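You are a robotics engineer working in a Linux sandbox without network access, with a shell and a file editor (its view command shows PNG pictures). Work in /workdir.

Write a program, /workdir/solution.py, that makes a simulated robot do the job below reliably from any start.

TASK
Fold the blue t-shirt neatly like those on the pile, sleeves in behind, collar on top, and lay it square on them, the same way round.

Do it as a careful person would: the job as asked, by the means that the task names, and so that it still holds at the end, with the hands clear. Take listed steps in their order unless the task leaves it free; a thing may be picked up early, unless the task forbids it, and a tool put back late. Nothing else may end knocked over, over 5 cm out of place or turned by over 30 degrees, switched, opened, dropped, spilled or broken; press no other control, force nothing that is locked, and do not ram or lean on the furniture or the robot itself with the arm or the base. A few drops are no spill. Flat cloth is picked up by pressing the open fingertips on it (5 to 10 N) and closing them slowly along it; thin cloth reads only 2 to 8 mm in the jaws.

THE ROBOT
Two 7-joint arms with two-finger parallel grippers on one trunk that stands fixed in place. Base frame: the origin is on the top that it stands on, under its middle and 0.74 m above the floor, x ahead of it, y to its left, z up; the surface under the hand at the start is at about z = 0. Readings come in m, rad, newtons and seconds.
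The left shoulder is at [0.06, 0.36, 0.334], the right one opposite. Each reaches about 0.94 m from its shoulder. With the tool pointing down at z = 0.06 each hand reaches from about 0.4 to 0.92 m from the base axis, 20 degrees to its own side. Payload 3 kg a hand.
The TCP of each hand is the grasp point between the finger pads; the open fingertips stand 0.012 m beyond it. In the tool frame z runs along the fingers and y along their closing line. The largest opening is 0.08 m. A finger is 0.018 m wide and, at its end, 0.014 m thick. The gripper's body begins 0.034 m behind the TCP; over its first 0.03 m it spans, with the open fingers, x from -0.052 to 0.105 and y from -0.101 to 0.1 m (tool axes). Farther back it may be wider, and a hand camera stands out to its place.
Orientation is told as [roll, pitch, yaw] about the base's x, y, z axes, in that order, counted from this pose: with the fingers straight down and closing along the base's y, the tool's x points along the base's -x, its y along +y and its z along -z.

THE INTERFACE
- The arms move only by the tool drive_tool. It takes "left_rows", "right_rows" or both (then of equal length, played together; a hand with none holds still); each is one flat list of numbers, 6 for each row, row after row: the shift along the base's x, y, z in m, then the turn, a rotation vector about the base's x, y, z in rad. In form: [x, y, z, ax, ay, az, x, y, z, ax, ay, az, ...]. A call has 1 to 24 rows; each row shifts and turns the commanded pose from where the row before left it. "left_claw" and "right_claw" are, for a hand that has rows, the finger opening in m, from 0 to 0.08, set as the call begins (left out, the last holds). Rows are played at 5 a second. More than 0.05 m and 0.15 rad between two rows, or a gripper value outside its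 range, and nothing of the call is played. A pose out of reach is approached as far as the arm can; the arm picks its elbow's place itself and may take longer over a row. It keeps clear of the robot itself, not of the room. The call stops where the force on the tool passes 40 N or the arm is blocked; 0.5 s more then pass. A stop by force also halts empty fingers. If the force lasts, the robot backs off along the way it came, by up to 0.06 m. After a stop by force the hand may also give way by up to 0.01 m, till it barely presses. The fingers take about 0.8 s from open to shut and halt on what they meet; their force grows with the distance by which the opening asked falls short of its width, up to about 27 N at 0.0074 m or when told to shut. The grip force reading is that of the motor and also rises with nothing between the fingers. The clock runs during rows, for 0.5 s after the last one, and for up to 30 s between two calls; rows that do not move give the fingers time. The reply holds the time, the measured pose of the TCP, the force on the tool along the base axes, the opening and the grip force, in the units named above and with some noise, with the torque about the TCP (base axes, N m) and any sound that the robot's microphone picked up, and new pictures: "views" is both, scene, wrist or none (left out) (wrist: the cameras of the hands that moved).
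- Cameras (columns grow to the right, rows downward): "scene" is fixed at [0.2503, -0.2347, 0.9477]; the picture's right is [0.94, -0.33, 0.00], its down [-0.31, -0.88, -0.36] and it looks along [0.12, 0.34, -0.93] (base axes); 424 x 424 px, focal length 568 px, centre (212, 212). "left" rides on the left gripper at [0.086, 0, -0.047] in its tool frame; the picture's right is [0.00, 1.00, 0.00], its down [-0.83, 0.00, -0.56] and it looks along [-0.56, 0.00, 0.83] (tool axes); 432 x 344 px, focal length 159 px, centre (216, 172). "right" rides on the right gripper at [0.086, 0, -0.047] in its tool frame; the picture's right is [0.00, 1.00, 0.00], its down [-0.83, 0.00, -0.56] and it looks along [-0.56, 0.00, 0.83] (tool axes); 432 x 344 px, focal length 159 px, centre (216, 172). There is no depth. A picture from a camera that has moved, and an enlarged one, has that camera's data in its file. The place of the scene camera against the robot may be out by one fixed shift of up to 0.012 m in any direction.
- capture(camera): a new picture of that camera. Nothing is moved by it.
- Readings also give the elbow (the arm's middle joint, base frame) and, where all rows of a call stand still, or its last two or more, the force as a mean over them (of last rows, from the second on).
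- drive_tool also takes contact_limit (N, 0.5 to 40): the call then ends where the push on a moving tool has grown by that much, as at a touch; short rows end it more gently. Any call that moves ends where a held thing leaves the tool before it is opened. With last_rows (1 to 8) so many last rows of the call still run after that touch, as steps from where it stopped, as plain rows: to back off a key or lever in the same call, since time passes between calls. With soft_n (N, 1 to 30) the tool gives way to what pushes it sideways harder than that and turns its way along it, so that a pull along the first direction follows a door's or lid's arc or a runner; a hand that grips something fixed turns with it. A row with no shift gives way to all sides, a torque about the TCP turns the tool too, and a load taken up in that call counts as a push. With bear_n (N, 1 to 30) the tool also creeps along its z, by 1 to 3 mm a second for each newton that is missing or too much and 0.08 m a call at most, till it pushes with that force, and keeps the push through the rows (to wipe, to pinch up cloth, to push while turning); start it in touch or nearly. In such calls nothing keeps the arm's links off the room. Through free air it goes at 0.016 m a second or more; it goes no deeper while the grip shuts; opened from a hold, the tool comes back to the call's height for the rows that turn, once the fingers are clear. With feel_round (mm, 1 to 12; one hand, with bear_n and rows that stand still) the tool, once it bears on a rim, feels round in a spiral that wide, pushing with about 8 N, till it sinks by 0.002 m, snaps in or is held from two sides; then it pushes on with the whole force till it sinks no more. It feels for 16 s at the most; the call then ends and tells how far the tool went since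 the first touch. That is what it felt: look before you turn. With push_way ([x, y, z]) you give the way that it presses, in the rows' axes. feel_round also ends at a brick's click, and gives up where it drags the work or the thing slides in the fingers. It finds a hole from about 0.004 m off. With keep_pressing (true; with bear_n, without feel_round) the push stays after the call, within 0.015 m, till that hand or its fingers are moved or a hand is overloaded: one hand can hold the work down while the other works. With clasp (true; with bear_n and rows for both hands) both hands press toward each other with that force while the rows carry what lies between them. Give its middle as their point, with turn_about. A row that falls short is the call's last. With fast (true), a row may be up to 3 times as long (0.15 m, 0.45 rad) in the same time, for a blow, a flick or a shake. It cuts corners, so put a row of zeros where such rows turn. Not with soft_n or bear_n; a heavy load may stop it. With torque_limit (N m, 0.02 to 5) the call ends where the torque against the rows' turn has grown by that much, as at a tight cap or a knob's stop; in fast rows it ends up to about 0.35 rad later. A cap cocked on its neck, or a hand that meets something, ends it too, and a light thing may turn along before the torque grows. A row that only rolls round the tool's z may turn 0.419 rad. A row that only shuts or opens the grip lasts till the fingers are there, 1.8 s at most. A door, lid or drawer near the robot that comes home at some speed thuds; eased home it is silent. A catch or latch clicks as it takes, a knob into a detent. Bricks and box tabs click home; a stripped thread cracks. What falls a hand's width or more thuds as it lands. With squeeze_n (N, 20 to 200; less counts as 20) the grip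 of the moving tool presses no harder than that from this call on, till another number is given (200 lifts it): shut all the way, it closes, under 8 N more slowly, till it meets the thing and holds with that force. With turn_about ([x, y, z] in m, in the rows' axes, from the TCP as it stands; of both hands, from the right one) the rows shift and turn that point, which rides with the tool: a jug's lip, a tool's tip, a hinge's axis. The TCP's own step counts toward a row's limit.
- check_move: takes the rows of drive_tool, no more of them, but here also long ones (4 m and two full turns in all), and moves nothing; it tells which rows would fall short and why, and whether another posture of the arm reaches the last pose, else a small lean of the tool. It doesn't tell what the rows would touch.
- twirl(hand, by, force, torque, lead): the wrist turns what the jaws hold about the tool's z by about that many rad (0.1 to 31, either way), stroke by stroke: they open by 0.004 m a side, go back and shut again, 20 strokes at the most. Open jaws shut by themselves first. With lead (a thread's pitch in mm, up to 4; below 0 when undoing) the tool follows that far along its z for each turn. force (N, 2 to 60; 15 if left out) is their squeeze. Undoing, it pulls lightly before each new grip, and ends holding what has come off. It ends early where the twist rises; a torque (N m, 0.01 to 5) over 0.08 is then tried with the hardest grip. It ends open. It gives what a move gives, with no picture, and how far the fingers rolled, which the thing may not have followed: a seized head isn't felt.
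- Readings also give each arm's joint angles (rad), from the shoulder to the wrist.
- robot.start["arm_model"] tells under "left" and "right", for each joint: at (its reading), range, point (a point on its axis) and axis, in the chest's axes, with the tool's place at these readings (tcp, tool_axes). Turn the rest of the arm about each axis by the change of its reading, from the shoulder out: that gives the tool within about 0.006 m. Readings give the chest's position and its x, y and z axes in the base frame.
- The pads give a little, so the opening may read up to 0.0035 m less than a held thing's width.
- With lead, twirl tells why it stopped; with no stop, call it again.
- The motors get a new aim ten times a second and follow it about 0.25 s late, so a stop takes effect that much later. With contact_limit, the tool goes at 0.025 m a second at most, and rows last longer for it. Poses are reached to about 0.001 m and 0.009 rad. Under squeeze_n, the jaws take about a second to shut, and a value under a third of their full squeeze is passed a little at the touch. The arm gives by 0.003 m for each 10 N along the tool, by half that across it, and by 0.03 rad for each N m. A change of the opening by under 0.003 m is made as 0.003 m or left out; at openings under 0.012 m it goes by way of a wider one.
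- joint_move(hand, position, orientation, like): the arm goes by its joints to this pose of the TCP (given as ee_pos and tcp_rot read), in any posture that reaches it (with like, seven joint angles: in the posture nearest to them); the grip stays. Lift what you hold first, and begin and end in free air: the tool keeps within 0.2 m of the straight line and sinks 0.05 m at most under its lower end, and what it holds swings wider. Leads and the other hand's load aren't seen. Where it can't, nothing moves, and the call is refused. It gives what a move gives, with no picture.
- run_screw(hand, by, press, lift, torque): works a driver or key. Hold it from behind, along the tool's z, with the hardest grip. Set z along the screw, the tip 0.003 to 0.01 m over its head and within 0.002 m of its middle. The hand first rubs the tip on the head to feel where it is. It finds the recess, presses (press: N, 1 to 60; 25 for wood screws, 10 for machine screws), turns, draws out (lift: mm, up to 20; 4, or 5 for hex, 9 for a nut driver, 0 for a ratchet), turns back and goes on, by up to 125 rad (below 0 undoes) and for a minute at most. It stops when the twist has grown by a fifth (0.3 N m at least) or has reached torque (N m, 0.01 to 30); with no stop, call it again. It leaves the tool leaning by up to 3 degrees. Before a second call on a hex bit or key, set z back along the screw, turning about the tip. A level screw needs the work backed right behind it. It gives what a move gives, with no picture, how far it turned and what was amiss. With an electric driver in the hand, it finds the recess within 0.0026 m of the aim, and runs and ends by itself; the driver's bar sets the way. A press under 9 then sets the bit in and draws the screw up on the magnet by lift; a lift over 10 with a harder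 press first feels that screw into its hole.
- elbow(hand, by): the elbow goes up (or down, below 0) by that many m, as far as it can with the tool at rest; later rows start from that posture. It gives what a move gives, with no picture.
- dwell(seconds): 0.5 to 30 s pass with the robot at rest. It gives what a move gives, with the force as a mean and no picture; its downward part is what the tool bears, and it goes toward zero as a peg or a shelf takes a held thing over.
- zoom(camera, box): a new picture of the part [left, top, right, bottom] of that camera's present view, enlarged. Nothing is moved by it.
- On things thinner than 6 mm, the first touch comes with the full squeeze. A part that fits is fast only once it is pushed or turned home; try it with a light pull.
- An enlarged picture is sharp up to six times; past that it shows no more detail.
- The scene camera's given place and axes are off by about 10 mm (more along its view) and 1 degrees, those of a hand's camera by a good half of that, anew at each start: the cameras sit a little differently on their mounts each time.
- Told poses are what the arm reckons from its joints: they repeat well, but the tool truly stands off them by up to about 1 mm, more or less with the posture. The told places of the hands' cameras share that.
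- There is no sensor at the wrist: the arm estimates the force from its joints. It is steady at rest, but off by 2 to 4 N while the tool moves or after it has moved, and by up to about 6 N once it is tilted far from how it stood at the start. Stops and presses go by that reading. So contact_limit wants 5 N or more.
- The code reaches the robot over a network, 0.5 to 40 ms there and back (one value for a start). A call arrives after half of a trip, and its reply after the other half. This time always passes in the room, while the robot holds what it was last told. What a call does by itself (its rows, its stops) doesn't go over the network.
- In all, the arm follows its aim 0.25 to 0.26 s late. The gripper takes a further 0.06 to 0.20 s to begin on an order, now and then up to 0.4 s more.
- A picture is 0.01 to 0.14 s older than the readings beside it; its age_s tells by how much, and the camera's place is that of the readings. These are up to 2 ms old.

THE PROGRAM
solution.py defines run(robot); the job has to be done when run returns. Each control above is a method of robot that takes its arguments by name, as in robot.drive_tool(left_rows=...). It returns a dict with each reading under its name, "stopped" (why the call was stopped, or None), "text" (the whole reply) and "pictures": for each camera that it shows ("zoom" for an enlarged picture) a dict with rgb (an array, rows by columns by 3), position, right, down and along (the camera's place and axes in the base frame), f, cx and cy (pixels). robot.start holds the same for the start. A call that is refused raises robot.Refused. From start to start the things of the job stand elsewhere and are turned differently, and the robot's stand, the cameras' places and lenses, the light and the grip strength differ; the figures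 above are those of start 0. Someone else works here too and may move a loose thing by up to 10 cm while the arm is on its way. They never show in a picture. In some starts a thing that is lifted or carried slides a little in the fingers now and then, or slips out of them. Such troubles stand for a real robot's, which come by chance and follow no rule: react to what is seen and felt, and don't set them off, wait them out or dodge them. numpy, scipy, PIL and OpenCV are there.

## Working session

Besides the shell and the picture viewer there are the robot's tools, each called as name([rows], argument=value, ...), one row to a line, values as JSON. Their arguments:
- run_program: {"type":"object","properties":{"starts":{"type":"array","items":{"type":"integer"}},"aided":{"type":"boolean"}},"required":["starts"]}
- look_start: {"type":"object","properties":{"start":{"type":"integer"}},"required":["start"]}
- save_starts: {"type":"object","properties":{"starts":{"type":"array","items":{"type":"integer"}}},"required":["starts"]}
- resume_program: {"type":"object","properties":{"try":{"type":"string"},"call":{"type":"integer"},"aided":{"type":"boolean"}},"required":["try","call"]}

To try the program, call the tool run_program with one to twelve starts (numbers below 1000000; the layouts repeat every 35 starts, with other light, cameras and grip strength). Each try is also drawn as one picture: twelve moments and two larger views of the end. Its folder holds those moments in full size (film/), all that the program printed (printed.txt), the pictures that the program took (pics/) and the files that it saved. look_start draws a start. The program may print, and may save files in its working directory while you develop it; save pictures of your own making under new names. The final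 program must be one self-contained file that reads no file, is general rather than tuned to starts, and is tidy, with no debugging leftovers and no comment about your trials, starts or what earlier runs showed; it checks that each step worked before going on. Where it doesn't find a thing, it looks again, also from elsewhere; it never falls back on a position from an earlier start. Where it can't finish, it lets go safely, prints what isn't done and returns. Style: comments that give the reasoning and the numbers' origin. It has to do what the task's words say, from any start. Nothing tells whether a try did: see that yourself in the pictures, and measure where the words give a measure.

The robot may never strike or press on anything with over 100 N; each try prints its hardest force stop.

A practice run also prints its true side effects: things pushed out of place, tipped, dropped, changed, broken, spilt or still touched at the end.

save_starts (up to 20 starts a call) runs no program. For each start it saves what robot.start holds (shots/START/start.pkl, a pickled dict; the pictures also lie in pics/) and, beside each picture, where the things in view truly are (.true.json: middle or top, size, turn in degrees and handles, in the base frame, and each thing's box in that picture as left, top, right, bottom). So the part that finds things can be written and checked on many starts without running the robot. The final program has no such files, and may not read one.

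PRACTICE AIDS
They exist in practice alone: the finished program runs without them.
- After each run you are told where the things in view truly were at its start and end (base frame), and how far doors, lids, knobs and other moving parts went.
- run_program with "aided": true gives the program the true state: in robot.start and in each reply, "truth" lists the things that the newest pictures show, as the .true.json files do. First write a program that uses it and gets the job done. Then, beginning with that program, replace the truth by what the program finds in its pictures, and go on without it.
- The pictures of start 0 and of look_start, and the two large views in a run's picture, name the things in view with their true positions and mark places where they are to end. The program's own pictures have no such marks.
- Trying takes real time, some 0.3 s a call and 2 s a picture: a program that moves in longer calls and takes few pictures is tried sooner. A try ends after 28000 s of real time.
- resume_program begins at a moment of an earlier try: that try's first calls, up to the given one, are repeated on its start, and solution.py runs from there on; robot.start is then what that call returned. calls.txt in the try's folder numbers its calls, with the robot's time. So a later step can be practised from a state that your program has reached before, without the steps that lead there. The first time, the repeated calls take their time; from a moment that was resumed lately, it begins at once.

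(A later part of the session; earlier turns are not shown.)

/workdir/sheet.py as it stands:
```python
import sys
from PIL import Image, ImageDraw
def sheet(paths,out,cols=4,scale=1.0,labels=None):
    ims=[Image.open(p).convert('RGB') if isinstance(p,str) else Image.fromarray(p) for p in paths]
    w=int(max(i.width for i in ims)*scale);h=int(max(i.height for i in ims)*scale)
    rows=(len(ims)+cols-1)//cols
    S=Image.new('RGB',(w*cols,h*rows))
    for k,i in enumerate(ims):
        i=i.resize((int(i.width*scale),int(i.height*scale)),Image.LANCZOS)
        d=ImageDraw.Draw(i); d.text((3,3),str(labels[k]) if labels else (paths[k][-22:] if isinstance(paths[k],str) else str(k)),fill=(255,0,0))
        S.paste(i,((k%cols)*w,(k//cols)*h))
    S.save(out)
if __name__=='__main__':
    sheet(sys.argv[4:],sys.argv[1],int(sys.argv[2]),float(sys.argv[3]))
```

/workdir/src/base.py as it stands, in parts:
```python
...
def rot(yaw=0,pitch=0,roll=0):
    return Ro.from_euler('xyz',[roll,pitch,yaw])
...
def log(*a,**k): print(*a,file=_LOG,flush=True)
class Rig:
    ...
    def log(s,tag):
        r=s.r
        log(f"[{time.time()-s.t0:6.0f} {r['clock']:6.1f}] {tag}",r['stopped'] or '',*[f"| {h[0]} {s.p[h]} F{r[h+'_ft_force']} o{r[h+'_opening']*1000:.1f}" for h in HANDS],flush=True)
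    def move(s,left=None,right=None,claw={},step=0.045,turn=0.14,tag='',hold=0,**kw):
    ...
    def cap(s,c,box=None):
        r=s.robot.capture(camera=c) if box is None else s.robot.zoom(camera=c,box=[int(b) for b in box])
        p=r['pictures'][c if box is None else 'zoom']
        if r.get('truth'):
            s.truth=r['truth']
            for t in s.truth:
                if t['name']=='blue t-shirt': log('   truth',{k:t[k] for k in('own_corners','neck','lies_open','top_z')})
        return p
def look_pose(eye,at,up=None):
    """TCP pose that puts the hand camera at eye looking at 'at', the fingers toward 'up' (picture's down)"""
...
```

run_program(starts=[25,31,34,30,20,22,32,15], aided=true)

```text
start 25: the program ran to its end; ended at 4 s after 97 calls; force stops 0; side effects: none; picture: runs/007_start25/film.png
truly, at the start (base frame, m): blue t-shirt middle [0.338, 0.008, 0.035], its own corners (two of the hem, then the upper outer ends) [[0.413, -0.003, 0.002], [0.345, 0.002, 0.001], [0.297, 0.107, 0.001], [0.386, -0.081, 0.001]], the middle of its top edge [0.253, 0.041, 0.002], 21% lying open; folded blue t-shirt middle [0.377, 0.465, 0.037], turned 93.0 degrees; folded blue t-shirt middle [0.365, 0.471, 0.016], turned 90.0 degrees; t-shirt board middle [0.37, 0.468, 0.003], turned 92.0 degrees
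truly, at the end (base frame, m): blue t-shirt middle [0.338, 0.008, 0.035], its own corners (two of the hem, then the upper outer ends) [[0.413, -0.003, 0.002], [0.345, 0.002, 0.001], [0.297, 0.107, 0.001], [0.386, -0.081, 0.001]], the middle of its top edge [0.253, 0.041, 0.002], 21% lying open; folded blue t-shirt middle [0.377, 0.465, 0.037], turned 93.0 degrees; t-shirt board middle [0.37, 0.468, 0.003], turned 92.0 degrees

start 31: the program ran to its end; ended at 25 s after 20 calls; force stops 0; side effects: none; picture: runs/007_start31/film.png
truly, at the start (base frame, m): blue t-shirt middle [0.272, 0.097, 0.035], its own corners (two of the hem, then the upper outer ends) [[0.347, 0.11, 0.002], [0.28, 0.093, 0.001], [0.202, 0.177, 0.001], [0.346, 0.028, 0.001]], the middle of its top edge [0.18, 0.101, 0.002], 21% lying open; folded blue t-shirt middle [0.349, 0.367, 0.037], turned 103.0 degrees; t-shirt board middle [0.341, 0.369, 0.003], turned 102.0 degrees
truly, at the end (base frame, m): blue t-shirt middle [0.272, 0.097, 0.035], its own corners (two of the hem, then the upper outer ends) [[0.347, 0.11, 0.002], [0.28, 0.093, 0.001], [0.202, 0.177, 0.001], [0.346, 0.028, 0.001]], the middle of its top edge [0.18, 0.101, 0.002], 21% lying open; folded blue t-shirt middle [0.349, 0.367, 0.037], turned 103.0 degrees; folded blue t-shirt middle [0.335, 0.366, 0.016], turned 101.0 degrees; t-shirt board middle [0.341, 0.369, 0.003], turned 102.0 degrees

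start 34: the program ran to its end; ended at 37 s after 19 calls; force stops 0; side effects: none; picture: runs/007_start34/film.png
truly, at the start (base frame, m): blue t-shirt middle [0.4, 0.01, 0.035], its own corners (two of the hem, then the upper outer ends) [[0.473, -0.008, 0.002], [0.405, 0.004, 0.001], [0.369, 0.112, 0.001], [0.439, -0.083, 0.001]], the middle of its top edge [0.318, 0.052, 0.002], 21% lying open; folded blue t-shirt middle [0.387, 0.375, 0.037], turned 85.0 degrees; t-shirt board middle [0.381, 0.379, 0.003], turned 84.0 degrees
truly, at the end (base frame, m): blue t-shirt middle [0.382, 0.019, 0.007], its own corners (two of the hem, then the upper outer ends) [[0.182, -0.11, 0.009], [0.197, 0.137, 0.002], [0.496, 0.172, 0.001], [0.496, -0.202, 0.007]], the middle of its top edge [0.571, 0.047, 0.002], 79% lying open; folded blue t-shirt middle [0.387, 0.375, 0.037], turned 85.0 degrees; folded blue t-shirt middle [0.378, 0.388, 0.016], turned 83.0 degrees; t-shirt board middle [0.381, 0.379, 0.003], turned 84.0 degrees

start 30: the program ran to its end; ended at 37 s after 19 calls; force stops 0; side effects: none; picture: runs/007_start30/film.png
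truly, at the start (base frame, m): blue t-shirt middle [0.417, -0.017, 0.035], its own corners (two of the hem, then the upper outer ends) [[0.492, -0.009, 0.002], [0.425, -0.021, 0.001], [0.352, 0.068, 0.001], [0.486, -0.091, 0.001]], the middle of its top edge [0.326, -0.006, 0.002], 21% lying open; folded blue t-shirt middle [0.443, 0.275, 0.037], turned 87.0 degrees; t-shirt board middle [0.436, 0.279, 0.003], turned 85.0 degrees
truly, at the end (base frame, m): blue t-shirt middle [0.403, -0.018, 0.005], its own corners (two of the hem, then the upper outer ends) [[0.172, -0.171, 0.002], [0.179, 0.148, 0.01], [0.527, 0.181, 0.011], [0.489, -0.193, 0.001]], the middle of its top edge [0.577, -0.012, 0.002], 91% lying open; folded blue t-shirt middle [0.444, 0.278, 0.037], turned 92.0 degrees; folded blue t-shirt middle [0.433, 0.287, 0.016], turned 85.0 degrees; t-shirt board middle [0.436, 0.279, 0.003], turned 85.0 degrees

start 20: the program ran to its end; ended at 34 s after 19 calls; force stops 0; side effects: none; picture: runs/007_start20/film.png
truly, at the start (base frame, m): blue t-shirt middle [0.407, 0.053, 0.035], its own corners (two of the hem, then the upper outer ends) [[0.479, 0.032, 0.002], [0.412, 0.046, 0.001], [0.379, 0.156, 0.001], [0.443, -0.042, 0.001]], the middle of its top edge [0.326, 0.097, 0.002], 21% lying open; folded blue t-shirt middle [0.405, 0.317, 0.037], turned 100.0 degrees; t-shirt board middle [0.398, 0.319, 0.003], turned 99.0 degrees
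truly, at the end (base frame, m): blue t-shirt middle [0.396, -0.025, 0.005], its own corners (two of the hem, then the upper outer ends) [[0.172, -0.185, 0.004], [0.194, 0.121, 0.003], [0.499, 0.197, 0.002], [0.468, -0.19, 0.001]], the middle of its top edge [0.595, -0.025, 0.002], 92% lying open; folded blue t-shirt middle [0.405, 0.317, 0.037], turned 100.0 degrees; folded blue t-shirt middle [0.392, 0.316, 0.016], turned 97.0 degrees; t-shirt board middle [0.398, 0.319, 0.003], turned 99.0 degrees

start 22: the program ran to its end; ended at 30 s after 18 calls; force stops 0; side effects: none; picture: runs/007_start22/film.png
truly, at the start (base frame, m): blue t-shirt middle [0.409, 0.003, 0.035], its own corners (two of the hem, then the upper outer ends) [[0.484, -0.01, 0.002], [0.415, -0.003, 0.001], [0.37, 0.102, 0.001], [0.456, -0.087, 0.001]], the middle of its top edge [0.324, 0.038, 0.002], 21% lying open; folded blue t-shirt middle [0.387, 0.376, 0.037], turned 71.0 degrees; folded blue t-shirt middle [0.381, 0.384, 0.016], turned 68.0 degrees; t-shirt board middle [0.382, 0.381, 0.003], turned 69.0 degrees
truly, at the end (base frame, m): blue t-shirt middle [0.406, -0.127, 0.012], its own corners (two of the hem, then the upper outer ends) [[0.282, -0.055, 0.002], [0.172, -0.169, 0.005], [0.279, -0.106, 0.027], [0.516, -0.151, 0.001]], the middle of its top edge [0.498, -0.125, 0.052], 40% lying open; folded blue t-shirt middle [0.387, 0.376, 0.037], turned 71.0 degrees; folded blue t-shirt middle [0.381, 0.384, 0.016], turned 68.0 degrees; t-shirt board middle [0.382, 0.381, 0.003], turned 69.0 degrees

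start 32: the program ran to its end; ended at 40 s after 18 calls; force stops 0; side effects: none; picture: runs/007_start32/film.png
truly, at the start (base frame, m): blue t-shirt middle [0.385, 0.039, 0.035], its own corners (two of the hem, then the upper outer ends) [[0.459, 0.023, 0.002], [0.391, 0.032, 0.001], [0.349, 0.139, 0.001], [0.428, -0.053, 0.001]], the middle of its top edge [0.301, 0.077, 0.002], 21% lying open; folded blue t-shirt middle [0.41, 0.375, 0.037], turned 65.0 degrees; folded blue t-shirt middle [0.405, 0.381, 0.016], turned 63.0 degrees; t-shirt board middle [0.405, 0.381, 0.003], turned 64.0 degrees
truly, at the end (base frame, m): blue t-shirt middle [0.411, -0.158, 0.014], its own corners (two of the hem, then the upper outer ends) [[0.389, -0.22, 0.001], [0.198, -0.15, 0.002], [0.319, -0.107, 0.003], [0.511, -0.202, 0.03]], the middle of its top edge [0.449, -0.122, 0.04], 42% lying open; folded blue t-shirt middle [0.41, 0.375, 0.037], turned 65.0 degrees; folded blue t-shirt middle [0.405, 0.381, 0.016], turned 63.0 degrees; t-shirt board middle [0.405, 0.381, 0.003], turned 64.0 degrees

start 15: the program ran to its end; ended at 36 s after 18 calls; force stops 0; side effects: none; picture: runs/007_start15/film.png
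truly, at the start (base frame, m): blue t-shirt middle [0.401, 0.062, 0.035], its own corners (two of the hem, then the upper outer ends) [[0.469, 0.03, 0.002], [0.405, 0.054, 0.001], [0.39, 0.168, 0.001], [0.421, -0.037, 0.001]], the middle of its top edge [0.328, 0.118, 0.002], 21% lying open; folded blue t-shirt middle [0.442, 0.394, 0.037], turned 107.0 degrees; folded blue t-shirt middle [0.429, 0.394, 0.016], turned 105.0 degrees; t-shirt board middle [0.434, 0.395, 0.003], turned 106.0 degrees
truly, at the end (base frame, m): blue t-shirt middle [0.391, -0.116, 0.014], its own corners (two of the hem, then the upper outer ends) [[0.215, -0.168, 0.002], [0.298, -0.102, 0.002], [0.342, -0.061, 0.001], [0.439, -0.095, 0.038]], the middle of its top edge [0.533, -0.101, 0.008], 33% lying open; folded blue t-shirt middle [0.442, 0.394, 0.037], turned 107.0 degrees; folded blue t-shirt middle [0.429, 0.394, 0.016], turned 105.0 degrees; t-shirt board middle [0.434, 0.395, 0.003], turned 106.0 degrees
```

```bash
cd /workdir/runs; R=$(ls | tail -1 | cut -c1-3); echo $R; python3 ../sheet.py /tmp/a.png 4 1.0 $(for s in 31 34 30 20 22 32 15; do ls ${R}_start$s/pics/*zoom.png | sed -n '1p;$p'; done); head -12 ${R}_start25/log.txt | cut -c1-420
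```

```text
007
[     3    1.6]   | l [0.4   0.201 0.15 ] F[-0.9, -1.4, -1.2] o80.0 | r [ 0.4 -0.5  0.3] F[0.7, 1.4, -0.9] o80.0
yaw 0 lean 0 0
  y 0.25 left hand would fall short: row 10, 11, 12, 13, 14, 15, 16, 17, 18, 19 (row 10: the arm would meet the robot's body; short by 0.007 m and 0.0 rad; no clear posture reaches the last pose from here)
  y 0.2 left hand would fall short: row 13, 14, 15, 16, 17, 18, 19 (row 13: the arm would meet the robot's body; short by 0.013 m and 0.0 rad; no clear posture reaches the last pose from here)
  y 0.15 every row is in reach
  y 0.1 every row is in reach
  y 0.05 left hand would fall short: row 19 (row 19: the arm would meet the robot's body; short by 0.004 m and 0.0 rad; no clear posture reaches the last pose from here)
  y 0 left hand would fall short: row 15, 16, 17, 18, 19 (row 15: the arm would meet the robot's body; short by 0.017 m and 0.0 rad; no clear posture reaches the last pose from here)
  y -0.1 left hand would fall short: row 19 (row 19: the arm would meet the robot's body; short by 0.015 m and 0.0 rad; another posture of the arm reaches the last pose)
  y -0.2 left hand would fall short: row 13, 14, 15, 16, 17, 18, 19 (row 13: the arm would meet the robot's body; short by 0.012 m and 0.0 rad; no clear posture reaches the last pose from here)
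yaw 0 lean 25 0
  y 0.25 left hand would fall short: row 12, 13, 14, 15, 16, 17, 18, 19 (row 12: joint 4 at its end (1 is at the shoulder); short by 0.009 m and 0.0 rad; no clear posture reaches the last pose from here)
```

View /tmp/a.png

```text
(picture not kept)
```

```bash
cd /workdir
cd runs; python3 - <<'E'
import re
for l in open('007_start25/log.txt'):
    if l.startswith('yaw'): print('\n'+l.strip().ljust(24),end='')
    elif l.startswith('  y'):
        m=re.search(r'short: row (\d+).*?: (.{6,18})',l); y=l.split()[1]
        w='' if not m else ('B' if 'body' in l else 'J'+l.split('joint ')[1][0] if 'joint ' in l else '?')
        print(f"y{y}:{'ok' if not m else '%.2f'%(0.33-0.015*(int(m[1])-2))}{w}".ljust(14),end='')
E
echo; for s in 30 20 22; do grep -v truth 007_start$s/log.txt | sed 's/F\[[^]]*, \([^],]*\)\]/Fz\1/g' | cut -c1-150; echo; done; grep -v truth 007_start31/log.txt | head -3 | cut -c1-200
```

```text
yaw 0 lean 0 0          y0.25:0.21B   y0.2:0.17B    y0.15:ok      y0.1:ok       y0.05:0.08B   y0:0.14B      y-0.1:0.08B   y-0.2:0.17B   
yaw 0 lean 25 0         y0.25:0.18J4  y0.2:0.15B    y0.15:ok      y0.1:ok       y0.05:0.08B   y0:0.09B      y-0.1:ok      y-0.2:0.15B   
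yaw 0 lean 25 -45       y0.25:0.17B   y0.2:0.14B    y0.15:ok      y0.1:ok       y0.05:0.11B   y0:0.11B      y-0.1:ok      y-0.2:0.17B   
yaw 0 lean 25 -90       y0.25:0.18J4  y0.2:0.14B    y0.15:ok      y0.1:0.08B    y0.05:0.15B   y0:0.14B      y-0.1:ok      y-0.2:0.18B   
yaw -90 lean 0 0        y0.25:0.21B   y0.2:0.17B    y0.15:0.09B   y0.1:ok       y0.05:0.12B   y0:0.14B      y-0.1:ok      y-0.2:0.09?   
yaw -90 lean 25 0       y0.25:0.18J4  y0.2:0.14J4   y0.15:ok      y0.1:ok       y0.05:0.09B   y0:0.12B      y-0.1:ok      y-0.2:ok      
yaw -90 lean 25 -45     y0.25:0.15J4  y0.2:0.12B    y0.15:ok      y0.1:ok       y0.05:0.12B   y0:0.12B      y-0.1:ok      y-0.2:0.12B   
yaw -90 lean 25 -90     y0.25:0.18J4  y0.2:0.14B    y0.15:ok      y0.1:ok       y0.05:0.14B   y0:0.14B      y-0.1:ok      y-0.2:0.18B   
yaw -180 lean 0 0       y0.25:0.18B   y0.2:0.17B    y0.15:ok      y0.1:ok       y0.05:0.08B   y0:0.09B      y-0.1:ok      y-0.2:0.17B   
yaw -180 lean 25 0      y0.25:0.18J4  y0.2:0.15B    y0.15:ok      y0.1:ok       y0.05:0.08B   y0:ok         y-0.1:ok      y-0.2:0.15B   
yaw -180 lean 25 -45    y0.25:0.17B   y0.2:0.14B    y0.15:ok      y0.1:ok       y0.05:0.08B   y0:0.08B      y-0.1:ok      y-0.2:0.17B   
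yaw -180 lean 25 -90    y0.25:0.18J4  y0.2:0.14B    y0.15:ok      y0.1:0.08B    y0.05:0.09B   y0:0.09B      y-0.1:ok      y-0.2:0.20B   
[     2    1.6]   | l [0.3  0.25 0.3 ] Fz0.7 o44.9 | r [ 0.5   -0.25   0.301] Fz-1.0 o44.9
[    36    3.5] over  | l [0.349 0.07  0.016] Fz11.0 o44.8 | r [ 0.517 -0.083  0.015] Fz-1.0 o44.9
[   118    4.7] shut  | l [0.349 0.07  0.017] Fz6.7 o2.1 | r [ 0.517 -0.083  0.015] Fz-0.7 o2.8
[   351   10.6] lift+lay  | l [0.55  0.176 0.024] Fz2.7 o2.0 | r [ 0.55  -0.257  0.024] Fz-0.1 o2.9
[   378   11.7] open  | l [0.55  0.177 0.022] Fz1.2 o40.0 | r [ 0.55  -0.257  0.024] Fz-0.4 o39.8
[   401   14.4] away  | l [0.451 0.349 0.35 ] Fz0.8 o79.9 | r [ 0.525 -0.04   0.413] Fz-0.7 o79.8
[   423   19.7] over  | l [0.32  0.089 0.014] Fz2.7 o40.0 | r [ 0.314 -0.197  0.014] Fz7.0 o39.8
[   550   26.0] shut  | l [0.32  0.09  0.015] Fz2.6 o2.8 | r [ 0.314 -0.197  0.014] Fz5.2 o4.1
[   620   28.6] lift  | l [0.58  0.143 0.5  ] Fz0.5 o2.5 | r [ 0.58  -0.163  0.499] Fz0.3 o3.9
[   754   33.6] lay  | l [0.199 0.142 0.035] Fz0.4 o2.5 | r [ 0.199 -0.161  0.035] Fz-0.1 o3.9
[   772   34.9] open  | l [0.199 0.142 0.035] Fz0.4 o39.5 | r [ 0.199 -0.161  0.036] Fz0.0 o39.9
[   777   37.1] away  | l [0.451 0.35  0.35 ] Fz0.6 o79.5 | r [ 0.525 -0.01   0.414] Fz-0.1 o79.9

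[     4    1.5]   | l [0.3  0.25 0.3 ] Fz1.8 o45.0 | r [ 0.499 -0.25   0.301] Fz0.7 o45.0
[    30    3.4] over  | l [0.376 0.16  0.017] Fz12.7 o44.9 | r [ 0.476 -0.044  0.015] Fz0.9 o45.0
[   115    4.8] shut  | l [0.377 0.159 0.018] Fz9.4 o2.3 | r [ 0.476 -0.045  0.015] Fz1.0 o2.7
[   318   11.7] lift+lay  | l [0.549 0.177 0.022] Fz1.7 o1.9 | r [ 0.55  -0.257  0.025] Fz1.0 o2.8
[   363   13.6] open  | l [0.549 0.177 0.022] Fz1.1 o39.9 | r [ 0.55  -0.257  0.024] Fz1.9 o39.8
[   386   16.3] away  | l [0.451 0.349 0.35 ] Fz0.2 o79.9 | r [ 0.525 -0.04   0.414] Fz0.0 o79.8
[   411   21.6] over  | l [0.272 0.056 0.015] Fz3.7 o39.9 | r [ 0.326 -0.241  0.015] Fz4.3 o39.8
[   447   22.9] shut  | l [0.272 0.056 0.015] Fz7.6 o2.3 | r [ 0.327 -0.24   0.014] Fz6.0 o2.6
[   519   25.8] lift  | l [0.581 0.147 0.5  ] Fz0.6 o2.3 | r [ 0.58  -0.167  0.5  ] Fz-0.6 o2.5
[   615   29.9] lay  | l [0.201 0.145 0.034] Fz0.9 o2.3 | r [ 0.2   -0.167  0.033] Fz0.2 o2.5
[   657   31.9] open  | l [0.199 0.147 0.034] Fz1.6 o40.3 | r [ 0.199 -0.167  0.033] Fz0.5 o39.5
[   677   34.4] away  | l [0.45  0.351 0.35 ] Fz1.3 o80.0 | r [ 0.525 -0.01   0.412] Fz1.2 o79.5

[     3    1.7]   | l [0.3   0.25  0.299] Fz0.0 o45.1 | r [ 0.5  -0.25  0.3 ] Fz0.7 o45.1
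[    30    3.7] over  | l [0.367 0.105 0.017] Fz7.3 o45.1 | r [ 0.487 -0.087  0.015] Fz-0.2 o45.1
[   111    5.0] shut  | l [0.367 0.105 0.017] Fz6.8 o2.4 | r [ 0.488 -0.087  0.015] Fz0.7 o3.2
[   314   11.3] lift+lay  | l [0.549 0.178 0.023] Fz0.4 o2.1 | r [ 0.549 -0.257  0.025] Fz-0.3 o3.2
[   344   12.9] open  | l [0.549 0.178 0.023] Fz-0.2 o40.3 | r [ 0.549 -0.257  0.025] Fz-0.6 o40.3
[   365   14.8] away  | l [0.449 0.35  0.35 ] Fz1.5 o80.1 | r [ 0.524 -0.04   0.413] Fz1.6 o80.1
[   378   17.2] over  | l [0.427 0.063 0.018] Fz2.2 o34.7 | r [ 0.445 -0.136  0.018] Fz1.6 o35.3
[   440   19.1] shut  | l [0.427 0.064 0.018] Fz1.1 o0.0 | r [ 0.446 -0.136  0.018] Fz3.9 o4.2
[   509   21.7] lift  | l [0.3   0.081 0.52 ] Fz0.1 o0.0 | r [ 0.3   -0.121  0.52 ] Fz-0.1 o3.8
[   622   25.9] lay  | l [0.581 0.081 0.03 ] Fz1.1 o0.0 | r [ 0.581 -0.121  0.029] Fz0.7 o4.2
[   651   27.3] open  | l [0.581 0.081 0.03 ] Fz1.2 o39.9 | r [ 0.581 -0.121  0.03 ] Fz0.5 o40.3
[   680   30.1] away  | l [0.448 0.347 0.35 ] Fz0.5 o80.1 | r [ 0.524 -0.018  0.413] Fz2.1 o80.1

[     3    1.5]   | l [0.299 0.25  0.3  ] F[2.0, 0.6, 1.2] o45.0 | r [ 0.5  -0.25  0.3 ] F[2.7, -1.3, 1.3] o45.0
[     6    3.5] over  | l [0.237 0.205 0.22 ] F[1.4, -0.4, 0.0] o45.0 | r [ 0.401 -0.018  0.196] F[1.3, -1.4, 0.4] o45.0
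[     8    5.2] shut  | l [0.237 0.205 0.22 ] F[2.0, -0.3, -0.2] o0.0 | r [ 0.401 -0.018  0.196] F[1.3, -0.9, 0.4] o0.0
```

```bash
cd /workdir/runs; python3 ../sheet.py /tmp/a.png 4 0.9 $(for s in 30 20 22; do ls 007_start$s/pics/*zoom.png | sed -n '2,3p'; ls 007_start$s/pics/*left.png | sed -n '2p';  ls 007_start$s/pics/*scene.png | sed -n '$p'; done)
```

```text
(no output)
```

View /tmp/a.png

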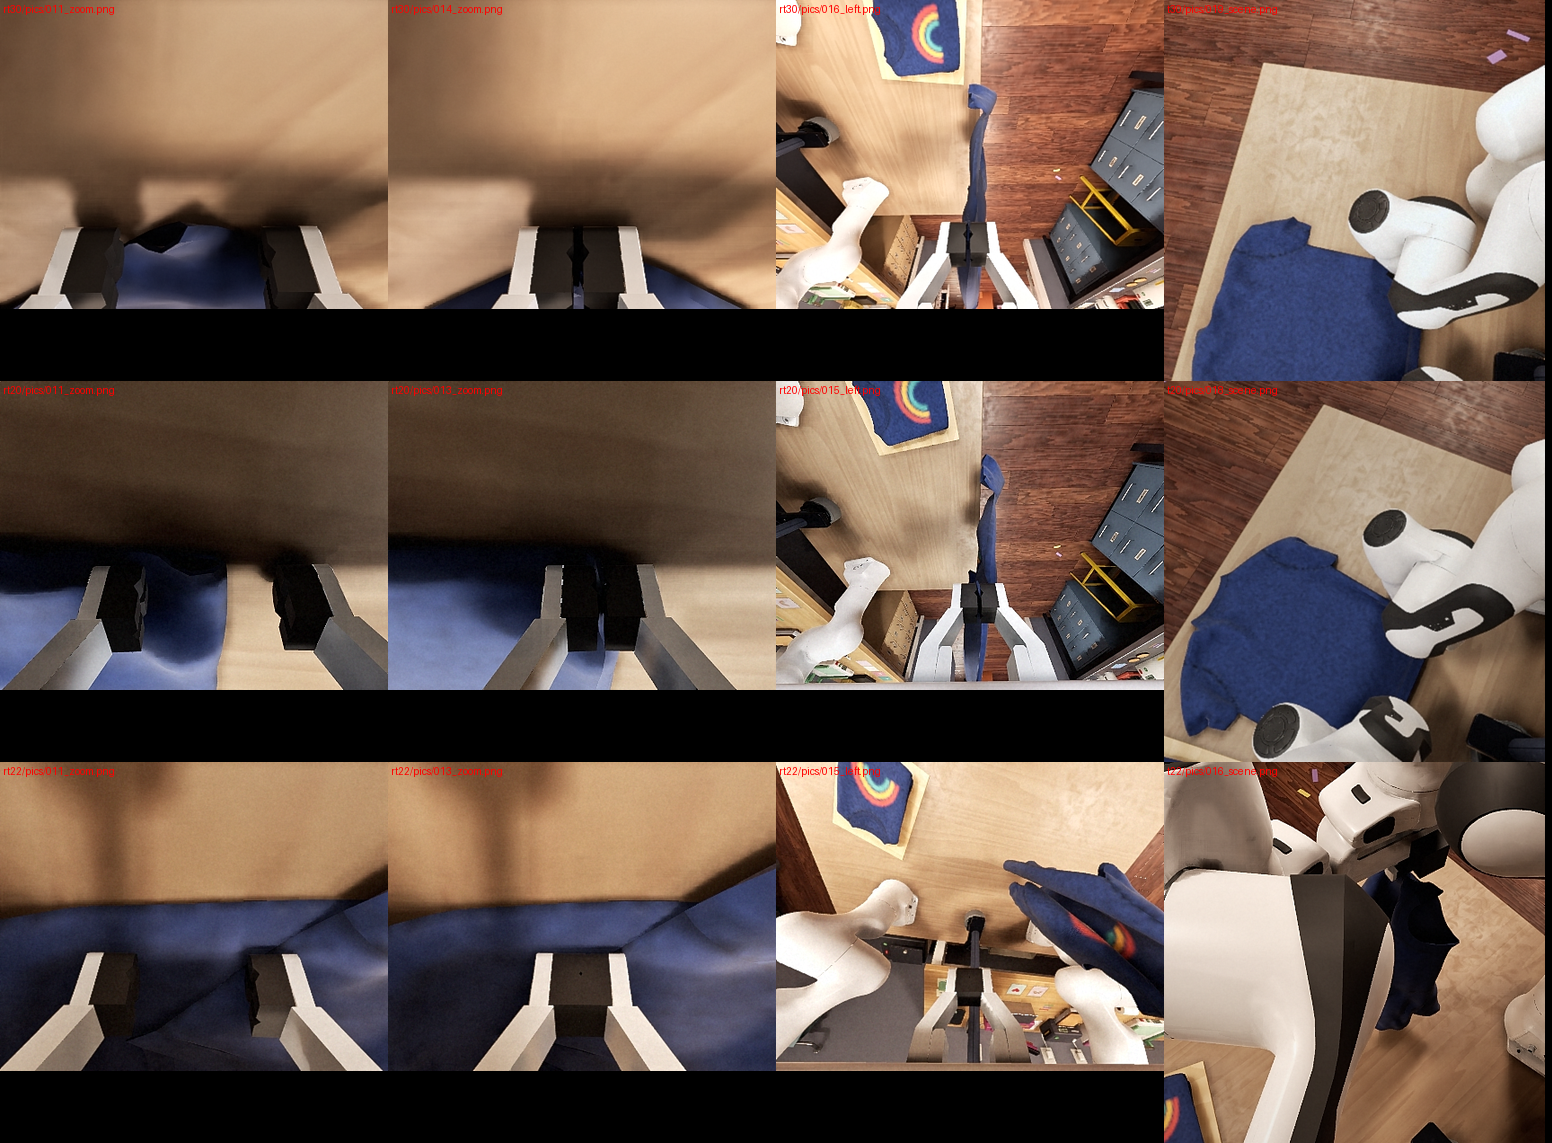

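```bash
cd /workdir
cat > src/exp4.py <<'E'
Z=np.array([0,0,1.]); X=np.array([1.,0,0]); Y=np.array([0,1.,0])
def view(g,eye,yaw=0,box=None):
    eye=np.array(eye,float)
    g.move(left=look_pose(eye,eye-Z,[np.cos(yaw),np.sin(yaw),0]),step=0.1,turn=0.3,tag='view',hold=1)
    return g.cap('left',box)
def run(robot):
    g=Rig(robot)
    eye=np.array([0.5,0.05,0.6])
    g.move(left=look_pose(eye,eye-Z,X),right=([0.35,-0.55,0.35],rot(0.5)),step=0.1,turn=0.3,hold=1)
    g.cap('left')
    json.dump(g.truth,open('truth.json','w'))
    c=np.array([t for t in g.truth if t['name']=='blue t-shirt'][0]['centre'])[:2]
    p=np.array(max([t for t in g.truth if t['name'][:4]=='fold'],key=lambda t:t['centre'][2])['centre'])[:2]
    B=[136,108,296,236]
    view(g,np.r_[p,0.5],0,B); view(g,np.r_[p,0.5],-np.pi/2,B); view(g,np.r_[p+[0.1,-0.2],0.5],0,[200,76,360,204])
    view(g,np.r_[c,0.5],0,B)
    view(g,np.r_[c+[0.15,-0.15],0.5],0,[184,60,344,188])
    view(g,np.r_[c+[0.0,0.2],0.5],0,[72,108,232,236])
E
cat src/base.py src/exp4.py > solution.py
```

```text
(no output)
```

run_program(starts=[2,8,11,12,17,19,27,7,13,24,45,66], aided=true)

```text
start 2: the program crashed; ended at 3 s after 2 calls; force stops 0; side effects: none; picture: runs/008_start2/film.png
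truly, at the start (base frame, m): blue t-shirt middle [0.253, 0.055, 0.035], its own corners (two of the hem, then the upper outer ends) [[0.287, -0.012, 0.002], [0.251, 0.047, 0.001], [0.309, 0.146, 0.001], [0.208, -0.035, 0.001]], the middle of its top edge [0.23, 0.145, 0.002], 21% lying open; folded blue t-shirt middle [0.549, 0.193, 0.037], turned 42.0 degrees; folded blue t-shirt middle [0.549, 0.208, 0.016], turned 40.0 degrees; t-shirt board middle [0.547, 0.2, 0.003], turned 41.0 degrees
truly, at the end (base frame, m): blue t-shirt middle [0.253, 0.055, 0.035], its own corners (two of the hem, then the upper outer ends) [[0.287, -0.012, 0.002], [0.251, 0.047, 0.001], [0.309, 0.146, 0.001], [0.208, -0.035, 0.001]], the middle of its top edge [0.23, 0.145, 0.002], 21% lying open
Traceback (most recent call last):
  File "solution.py", line 72, in run
    p=np.array(max([t for t in g.truth if t['name'][:4]=='fold'],key=lambda t:t['centre'][2])['centre'])[:2]
               ~~~^^^^^^^^^^^^^^^^^^^^^^^^^^^^^^^^^^^^^^^^^^^^^^^^^^^^^^^^^^^^^^^^^^^^^^^^^^^
ValueError: max() iterable argument is empty

start 8: the program crashed; ended at 2 s after 2 calls; force stops 0; side effects: none; picture: runs/008_start8/film.png
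truly, at the start (base frame, m): blue t-shirt middle [0.223, 0.094, 0.035], its own corners (two of the hem, then the upper outer ends) [[0.283, 0.049, 0.002], [0.226, 0.086, 0.001], [0.235, 0.2, 0.001], [0.222, -0.007, 0.001]], the middle of its top edge [0.164, 0.165, 0.002], 21% lying open; folded blue t-shirt middle [0.541, 0.245, 0.037], turned 69.0 degrees; folded blue t-shirt middle [0.535, 0.257, 0.016], turned 67.0 degrees; t-shirt board middle [0.536, 0.25, 0.003], turned 68.0 degrees
truly, at the end (base frame, m): blue t-shirt middle [0.223, 0.094, 0.035], its own corners (two of the hem, then the upper outer ends) [[0.283, 0.049, 0.002], [0.226, 0.086, 0.001], [0.235, 0.2, 0.001], [0.222, -0.007, 0.001]], the middle of its top edge [0.164, 0.165, 0.002], 21% lying open
Traceback (most recent call last):
  File "solution.py", line 72, in run
    p=np.array(max([t for t in g.truth if t['name'][:4]=='fold'],key=lambda t:t['centre'][2])['centre'])[:2]
               ~~~^^^^^^^^^^^^^^^^^^^^^^^^^^^^^^^^^^^^^^^^^^^^^^^^^^^^^^^^^^^^^^^^^^^^^^^^^^^
ValueError: max() iterable argument is empty

start 11: the program crashed; ended at 2 s after 2 calls; force stops 0; side effects: none; picture: runs/008_start11/film.png
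truly, at the start (base frame, m): blue t-shirt middle [0.26, 0.076, 0.035], its own corners (two of the hem, then the upper outer ends) [[0.314, 0.023, 0.002], [0.261, 0.068, 0.001], [0.284, 0.18, 0.001], [0.247, -0.024, 0.001]], the middle of its top edge [0.209, 0.153, 0.002], 21% lying open; folded blue t-shirt middle [0.518, 0.234, 0.037], turned 26.0 degrees; folded blue t-shirt middle [0.519, 0.244, 0.016], turned 24.0 degrees; t-shirt board middle [0.518, 0.241, 0.003], turned 25.0 degrees
truly, at the end (base frame, m): blue t-shirt middle [0.26, 0.076, 0.035], its own corners (two of the hem, then the upper outer ends) [[0.314, 0.023, 0.002], [0.261, 0.068, 0.001], [0.284, 0.18, 0.001], [0.247, -0.024, 0.001]], the middle of its top edge [0.209, 0.153, 0.002], 21% lying open
Traceback (most recent call last):
  File "solution.py", line 72, in run
    p=np.array(max([t for t in g.truth if t['name'][:4]=='fold'],key=lambda t:t['centre'][2])['centre'])[:2]
               ~~~^^^^^^^^^^^^^^^^^^^^^^^^^^^^^^^^^^^^^^^^^^^^^^^^^^^^^^^^^^^^^^^^^^^^^^^^^^^
ValueError: max() iterable argument is empty

start 12: the program crashed; ended at 2 s after 2 calls; force stops 0; side effects: none; picture: runs/008_start12/film.png
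truly, at the start (base frame, m): blue t-shirt middle [0.281, 0.046, 0.035], its own corners (two of the hem, then the upper outer ends) [[0.348, 0.01, 0.002], [0.285, 0.038, 0.001], [0.275, 0.153, 0.001], [0.296, -0.054, 0.001]], the middle of its top edge [0.211, 0.106, 0.002], 21% lying open; folded blue t-shirt middle [0.596, 0.249, 0.037], turned 59.0 degrees; folded blue t-shirt middle [0.586, 0.258, 0.016], turned 56.0 degrees; t-shirt board middle [0.592, 0.256, 0.003], turned 58.0 degrees
truly, at the end (base frame, m): blue t-shirt middle [0.281, 0.046, 0.035], its own corners (two of the hem, then the upper outer ends) [[0.348, 0.01, 0.002], [0.285, 0.038, 0.001], [0.275, 0.153, 0.001], [0.296, -0.054, 0.001]], the middle of its top edge [0.211, 0.106, 0.002], 21% lying open
Traceback (most recent call last):
  File "solution.py", line 72, in run
    p=np.array(max([t for t in g.truth if t['name'][:4]=='fold'],key=lambda t:t['centre'][2])['centre'])[:2]
               ~~~^^^^^^^^^^^^^^^^^^^^^^^^^^^^^^^^^^^^^^^^^^^^^^^^^^^^^^^^^^^^^^^^^^^^^^^^^^^
ValueError: max() iterable argument is empty

start 17: the program crashed; ended at 2 s after 2 calls; force stops 0; side effects: none; picture: runs/008_start17/film.png
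truly, at the start (base frame, m): blue t-shirt middle [0.255, 0.08, 0.035], its own corners (two of the hem, then the upper outer ends) [[0.325, 0.051, 0.002], [0.26, 0.072, 0.001], [0.239, 0.185, 0.001], [0.28, -0.018, 0.001]], the middle of its top edge [0.18, 0.133, 0.002], 21% lying open; folded blue t-shirt middle [0.502, 0.227, 0.037], turned 42.0 degrees; folded blue t-shirt middle [0.503, 0.242, 0.016], turned 40.0 degrees; t-shirt board middle [0.5, 0.234, 0.003], turned 41.0 degrees
truly, at the end (base frame, m): blue t-shirt middle [0.255, 0.08, 0.035], its own corners (two of the hem, then the upper outer ends) [[0.325, 0.051, 0.002], [0.26, 0.072, 0.001], [0.239, 0.185, 0.001], [0.28, -0.018, 0.001]], the middle of its top edge [0.18, 0.133, 0.002], 21% lying open
Traceback (most recent call last):
  File "solution.py", line 72, in run
    p=np.array(max([t for t in g.truth if t['name'][:4]=='fold'],key=lambda t:t['centre'][2])['centre'])[:2]
               ~~~^^^^^^^^^^^^^^^^^^^^^^^^^^^^^^^^^^^^^^^^^^^^^^^^^^^^^^^^^^^^^^^^^^^^^^^^^^^
ValueError: max() iterable argument is empty

start 19: the program crashed; ended at 2 s after 2 calls; force stops 0; side effects: none; picture: runs/008_start19/film.png
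truly, at the start (base frame, m): blue t-shirt middle [0.333, 0.074, 0.035], its own corners (two of the hem, then the upper outer ends) [[0.401, 0.042, 0.002], [0.337, 0.066, 0.001], [0.321, 0.18, 0.001], [0.354, -0.025, 0.001]], the middle of its top edge [0.26, 0.13, 0.002], 21% lying open; folded blue t-shirt middle [0.583, 0.197, 0.037], turned 57.0 degrees; folded blue t-shirt middle [0.572, 0.206, 0.016], turned 54.0 degrees; t-shirt board middle [0.579, 0.204, 0.003], turned 56.0 degrees
truly, at the end (base frame, m): blue t-shirt middle [0.333, 0.074, 0.035], its own corners (two of the hem, then the upper outer ends) [[0.401, 0.042, 0.002], [0.337, 0.066, 0.001], [0.321, 0.18, 0.001], [0.354, -0.025, 0.001]], the middle of its top edge [0.26, 0.13, 0.002], 21% lying open
Traceback (most recent call last):
  File "solution.py", line 72, in run
    p=np.array(max([t for t in g.truth if t['name'][:4]=='fold'],key=lambda t:t['centre'][2])['centre'])[:2]
               ~~~^^^^^^^^^^^^^^^^^^^^^^^^^^^^^^^^^^^^^^^^^^^^^^^^^^^^^^^^^^^^^^^^^^^^^^^^^^^
ValueError: max() iterable argument is empty

start 27: the program crashed; ended at 2 s after 2 calls; force stops 0; side effects: none; picture: runs/008_start27/film.png
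truly, at the start (base frame, m): blue t-shirt middle [0.258, 0.054, 0.035], its own corners (two of the hem, then the upper outer ends) [[0.288, -0.016, 0.002], [0.256, 0.046, 0.001], [0.32, 0.141, 0.001], [0.207, -0.034, 0.001]], the middle of its top edge [0.241, 0.144, 0.002], 21% lying open; folded blue t-shirt middle [0.54, 0.186, 0.037], turned 49.0 degrees; folded blue t-shirt middle [0.534, 0.199, 0.016], turned 46.0 degrees; t-shirt board middle [0.537, 0.193, 0.003], turned 47.0 degrees
truly, at the end (base frame, m): blue t-shirt middle [0.258, 0.054, 0.035], its own corners (two of the hem, then the upper outer ends) [[0.288, -0.016, 0.002], [0.256, 0.046, 0.001], [0.32, 0.141, 0.001], [0.207, -0.034, 0.001]], the middle of its top edge [0.241, 0.144, 0.002], 21% lying open
Traceback (most recent call last):
  File "solution.py", line 72, in run
    p=np.array(max([t for t in g.truth if t['name'][:4]=='fold'],key=lambda t:t['centre'][2])['centre'])[:2]
               ~~~^^^^^^^^^^^^^^^^^^^^^^^^^^^^^^^^^^^^^^^^^^^^^^^^^^^^^^^^^^^^^^^^^^^^^^^^^^^
ValueError: max() iterable argument is empty

start 7: the program crashed; ended at 2 s after 2 calls; force stops 0; side effects: none; picture: runs/008_start7/film.png
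truly, at the start (base frame, m): blue t-shirt middle [0.391, -0.215, 0.035], its own corners (two of the hem, then the upper outer ends) [[0.466, -0.216, 0.002], [0.398, -0.22, 0.001], [0.337, -0.123, 0.001], [0.45, -0.297, 0.001]], the middle of its top edge [0.301, -0.193, 0.002], 21% lying open; folded blue t-shirt middle [0.387, 0.145, 0.037], turned 102.0 degrees; folded blue t-shirt middle [0.374, 0.144, 0.016], turned 100.0 degrees; t-shirt board middle [0.38, 0.147, 0.003], turned 101.0 degrees
truly, at the end (base frame, m): blue t-shirt middle [0.391, -0.215, 0.035], its own corners (two of the hem, then the upper outer ends) [[0.466, -0.216, 0.002], [0.398, -0.22, 0.001], [0.337, -0.123, 0.001], [0.45, -0.297, 0.001]], the middle of its top edge [0.301, -0.193, 0.002], 21% lying open
Traceback (most recent call last):
  File "solution.py", line 72, in run
    p=np.array(max([t for t in g.truth if t['name'][:4]=='fold'],key=lambda t:t['centre'][2])['centre'])[:2]
               ~~~^^^^^^^^^^^^^^^^^^^^^^^^^^^^^^^^^^^^^^^^^^^^^^^^^^^^^^^^^^^^^^^^^^^^^^^^^^^
ValueError: max() iterable argument is empty

start 13: the program crashed; ended at 2 s after 2 calls; force stops 0; side effects: none; picture: runs/008_start13/film.png
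truly, at the start (base frame, m): blue t-shirt middle [0.22, -0.005, 0.035], its own corners (two of the hem, then the upper outer ends) [[0.295, 0.002, 0.002], [0.227, -0.009, 0.001], [0.156, 0.081, 0.001], [0.288, -0.08, 0.001]], the middle of its top edge [0.129, 0.007, 0.002], 21% lying open
truly, at the end (base frame, m): blue t-shirt middle [0.22, -0.005, 0.035], its own corners (two of the hem, then the upper outer ends) [[0.295, 0.002, 0.002], [0.227, -0.009, 0.001], [0.156, 0.081, 0.001], [0.288, -0.08, 0.001]], the middle of its top edge [0.129, 0.007, 0.002], 21% lying open
Traceback (most recent call last):
  File "solution.py", line 72, in run
    p=np.array(max([t for t in g.truth if t['name'][:4]=='fold'],key=lambda t:t['centre'][2])['centre'])[:2]
               ~~~^^^^^^^^^^^^^^^^^^^^^^^^^^^^^^^^^^^^^^^^^^^^^^^^^^^^^^^^^^^^^^^^^^^^^^^^^^^
ValueError: max() iterable argument is empty

start 24: the program crashed; ended at 2 s after 2 calls; force stops 0; side effects: none; picture: runs/008_start24/film.png
truly, at the start (base frame, m): blue t-shirt middle [0.333, -0.043, 0.035], its own corners (two of the hem, then the upper outer ends) [[0.403, -0.015, 0.002], [0.342, -0.045, 0.001], [0.247, 0.021, 0.001], [0.42, -0.095, 0.001]], the middle of its top edge [0.242, -0.058, 0.002], 21% lying open; folded blue t-shirt middle [0.4, 0.237, 0.037], turned 104.0 degrees; folded blue t-shirt middle [0.387, 0.235, 0.016], turned 102.0 degrees; t-shirt board middle [0.393, 0.238, 0.003], turned 103.0 degrees
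truly, at the end (base frame, m): blue t-shirt middle [0.333, -0.043, 0.035], its own corners (two of the hem, then the upper outer ends) [[0.403, -0.015, 0.002], [0.342, -0.045, 0.001], [0.247, 0.021, 0.001], [0.42, -0.095, 0.001]], the middle of its top edge [0.242, -0.058, 0.002], 21% lying open
Traceback (most recent call last):
  File "solution.py", line 72, in run
    p=np.array(max([t for t in g.truth if t['name'][:4]=='fold'],key=lambda t:t['centre'][2])['centre'])[:2]
               ~~~^^^^^^^^^^^^^^^^^^^^^^^^^^^^^^^^^^^^^^^^^^^^^^^^^^^^^^^^^^^^^^^^^^^^^^^^^^^
ValueError: max() iterable argument is empty

start 45: the program crashed; ended at 2 s after 2 calls; force stops 0; side effects: none; picture: runs/008_start45/film.png
truly, at the start (base frame, m): blue t-shirt middle [0.403, 0.07, 0.035], its own corners (two of the hem, then the upper outer ends) [[0.478, 0.061, 0.002], [0.41, 0.064, 0.001], [0.36, 0.168, 0.001], [0.453, -0.018, 0.001]], the middle of its top edge [0.317, 0.102, 0.002], 21% lying open; folded blue t-shirt middle [0.426, 0.332, 0.037], turned 101.0 degrees; folded blue t-shirt middle [0.412, 0.331, 0.016], turned 99.0 degrees; t-shirt board middle [0.418, 0.334, 0.003], turned 100.0 degrees
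truly, at the end (base frame, m): blue t-shirt middle [0.403, 0.07, 0.035], its own corners (two of the hem, then the upper outer ends) [[0.478, 0.061, 0.002], [0.41, 0.064, 0.001], [0.36, 0.168, 0.001], [0.453, -0.018, 0.001]], the middle of its top edge [0.317, 0.102, 0.002], 21% lying open
Traceback (most recent call last):
  File "solution.py", line 72, in run
    p=np.array(max([t for t in g.truth if t['name'][:4]=='fold'],key=lambda t:t['centre'][2])['centre'])[:2]
               ~~~^^^^^^^^^^^^^^^^^^^^^^^^^^^^^^^^^^^^^^^^^^^^^^^^^^^^^^^^^^^^^^^^^^^^^^^^^^^
ValueError: max() iterable argument is empty

start 66: the program crashed; ended at 2 s after 2 calls; force stops 0; side effects: none; picture: runs/008_start66/film.png
truly, at the start (base frame, m): blue t-shirt middle [0.272, 0.097, 0.035], its own corners (two of the hem, then the upper outer ends) [[0.347, 0.11, 0.002], [0.28, 0.093, 0.001], [0.202, 0.177, 0.001], [0.346, 0.028, 0.001]], the middle of its top edge [0.18, 0.101, 0.002], 21% lying open; folded blue t-shirt middle [0.349, 0.367, 0.037], turned 103.0 degrees; folded blue t-shirt middle [0.336, 0.366, 0.016], turned 101.0 degrees; t-shirt board middle [0.342, 0.369, 0.003], turned 102.0 degrees
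truly, at the end (base frame, m): blue t-shirt middle [0.272, 0.097, 0.035], its own corners (two of the hem, then the upper outer ends) [[0.347, 0.11, 0.002], [0.28, 0.093, 0.001], [0.202, 0.177, 0.001], [0.346, 0.028, 0.001]], the middle of its top edge [0.18, 0.101, 0.002], 21% lying open
Traceback (most recent call last):
  File "solution.py", line 72, in run
    p=np.array(max([t for t in g.truth if t['name'][:4]=='fold'],key=lambda t:t['centre'][2])['centre'])[:2]
               ~~~^^^^^^^^^^^^^^^^^^^^^^^^^^^^^^^^^^^^^^^^^^^^^^^^^^^^^^^^^^^^^^^^^^^^^^^^^^^
ValueError: max() iterable argument is empty
```

```bash
cd /workdir/runs; R=$(ls | tail -1 | cut -c1-3); echo $R; python3 ../sheet.py /tmp/a.png 4 1.0 $(for s in 2 8 11 12 17 19 27 7 13 24 45 66; do ls ${R}_start$s/pics/*left.png | sed -n '2p'; done); python3 ../sheet.py /tmp/b.png 6 0.7 $(for s in 12 45; do ls ${R}_start$s/pics/*zoom.png; done); tail -1 ${R}_start2/log.txt; grep view ${R}_start66/log.txt | cut -c1-60
```

```text
008
   truth {'own_corners': [[0.287, -0.012, 0.002], [0.251, 0.047, 0.001], [0.309, 0.146, 0.001], [0.208, -0.035, 0.001]], 'neck': [0.23, 0.145, 0.002], 'lies_open': 0.21, 'top_z': 0.118}ls: cannot access '008_start12/pics/*zoom.png': No such file or directory
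ls: cannot access '008_start45/pics/*zoom.png': No such file or directory
Traceback (most recent call last):
  File "/workdir/runs/../sheet.py", line 14, in <module>
    sheet(sys.argv[4:],sys.argv[1],int(sys.argv[2]),float(sys.argv[3]))
    ~~~~~^^^^^^^^^^^^^^^^^^^^^^^^^^^^^^^^^^^^^^^^^^^^^^^^^^^^^^^^^^^^^^
  File "/workdir/runs/../sheet.py", line 5, in sheet
    w=int(max(i.width for i in ims)*scale);h=int(max(i.height for i in ims)*scale)
          ~~~^^^^^^^^^^^^^^^^^^^^^^
ValueError: max() iterable argument is empty
```

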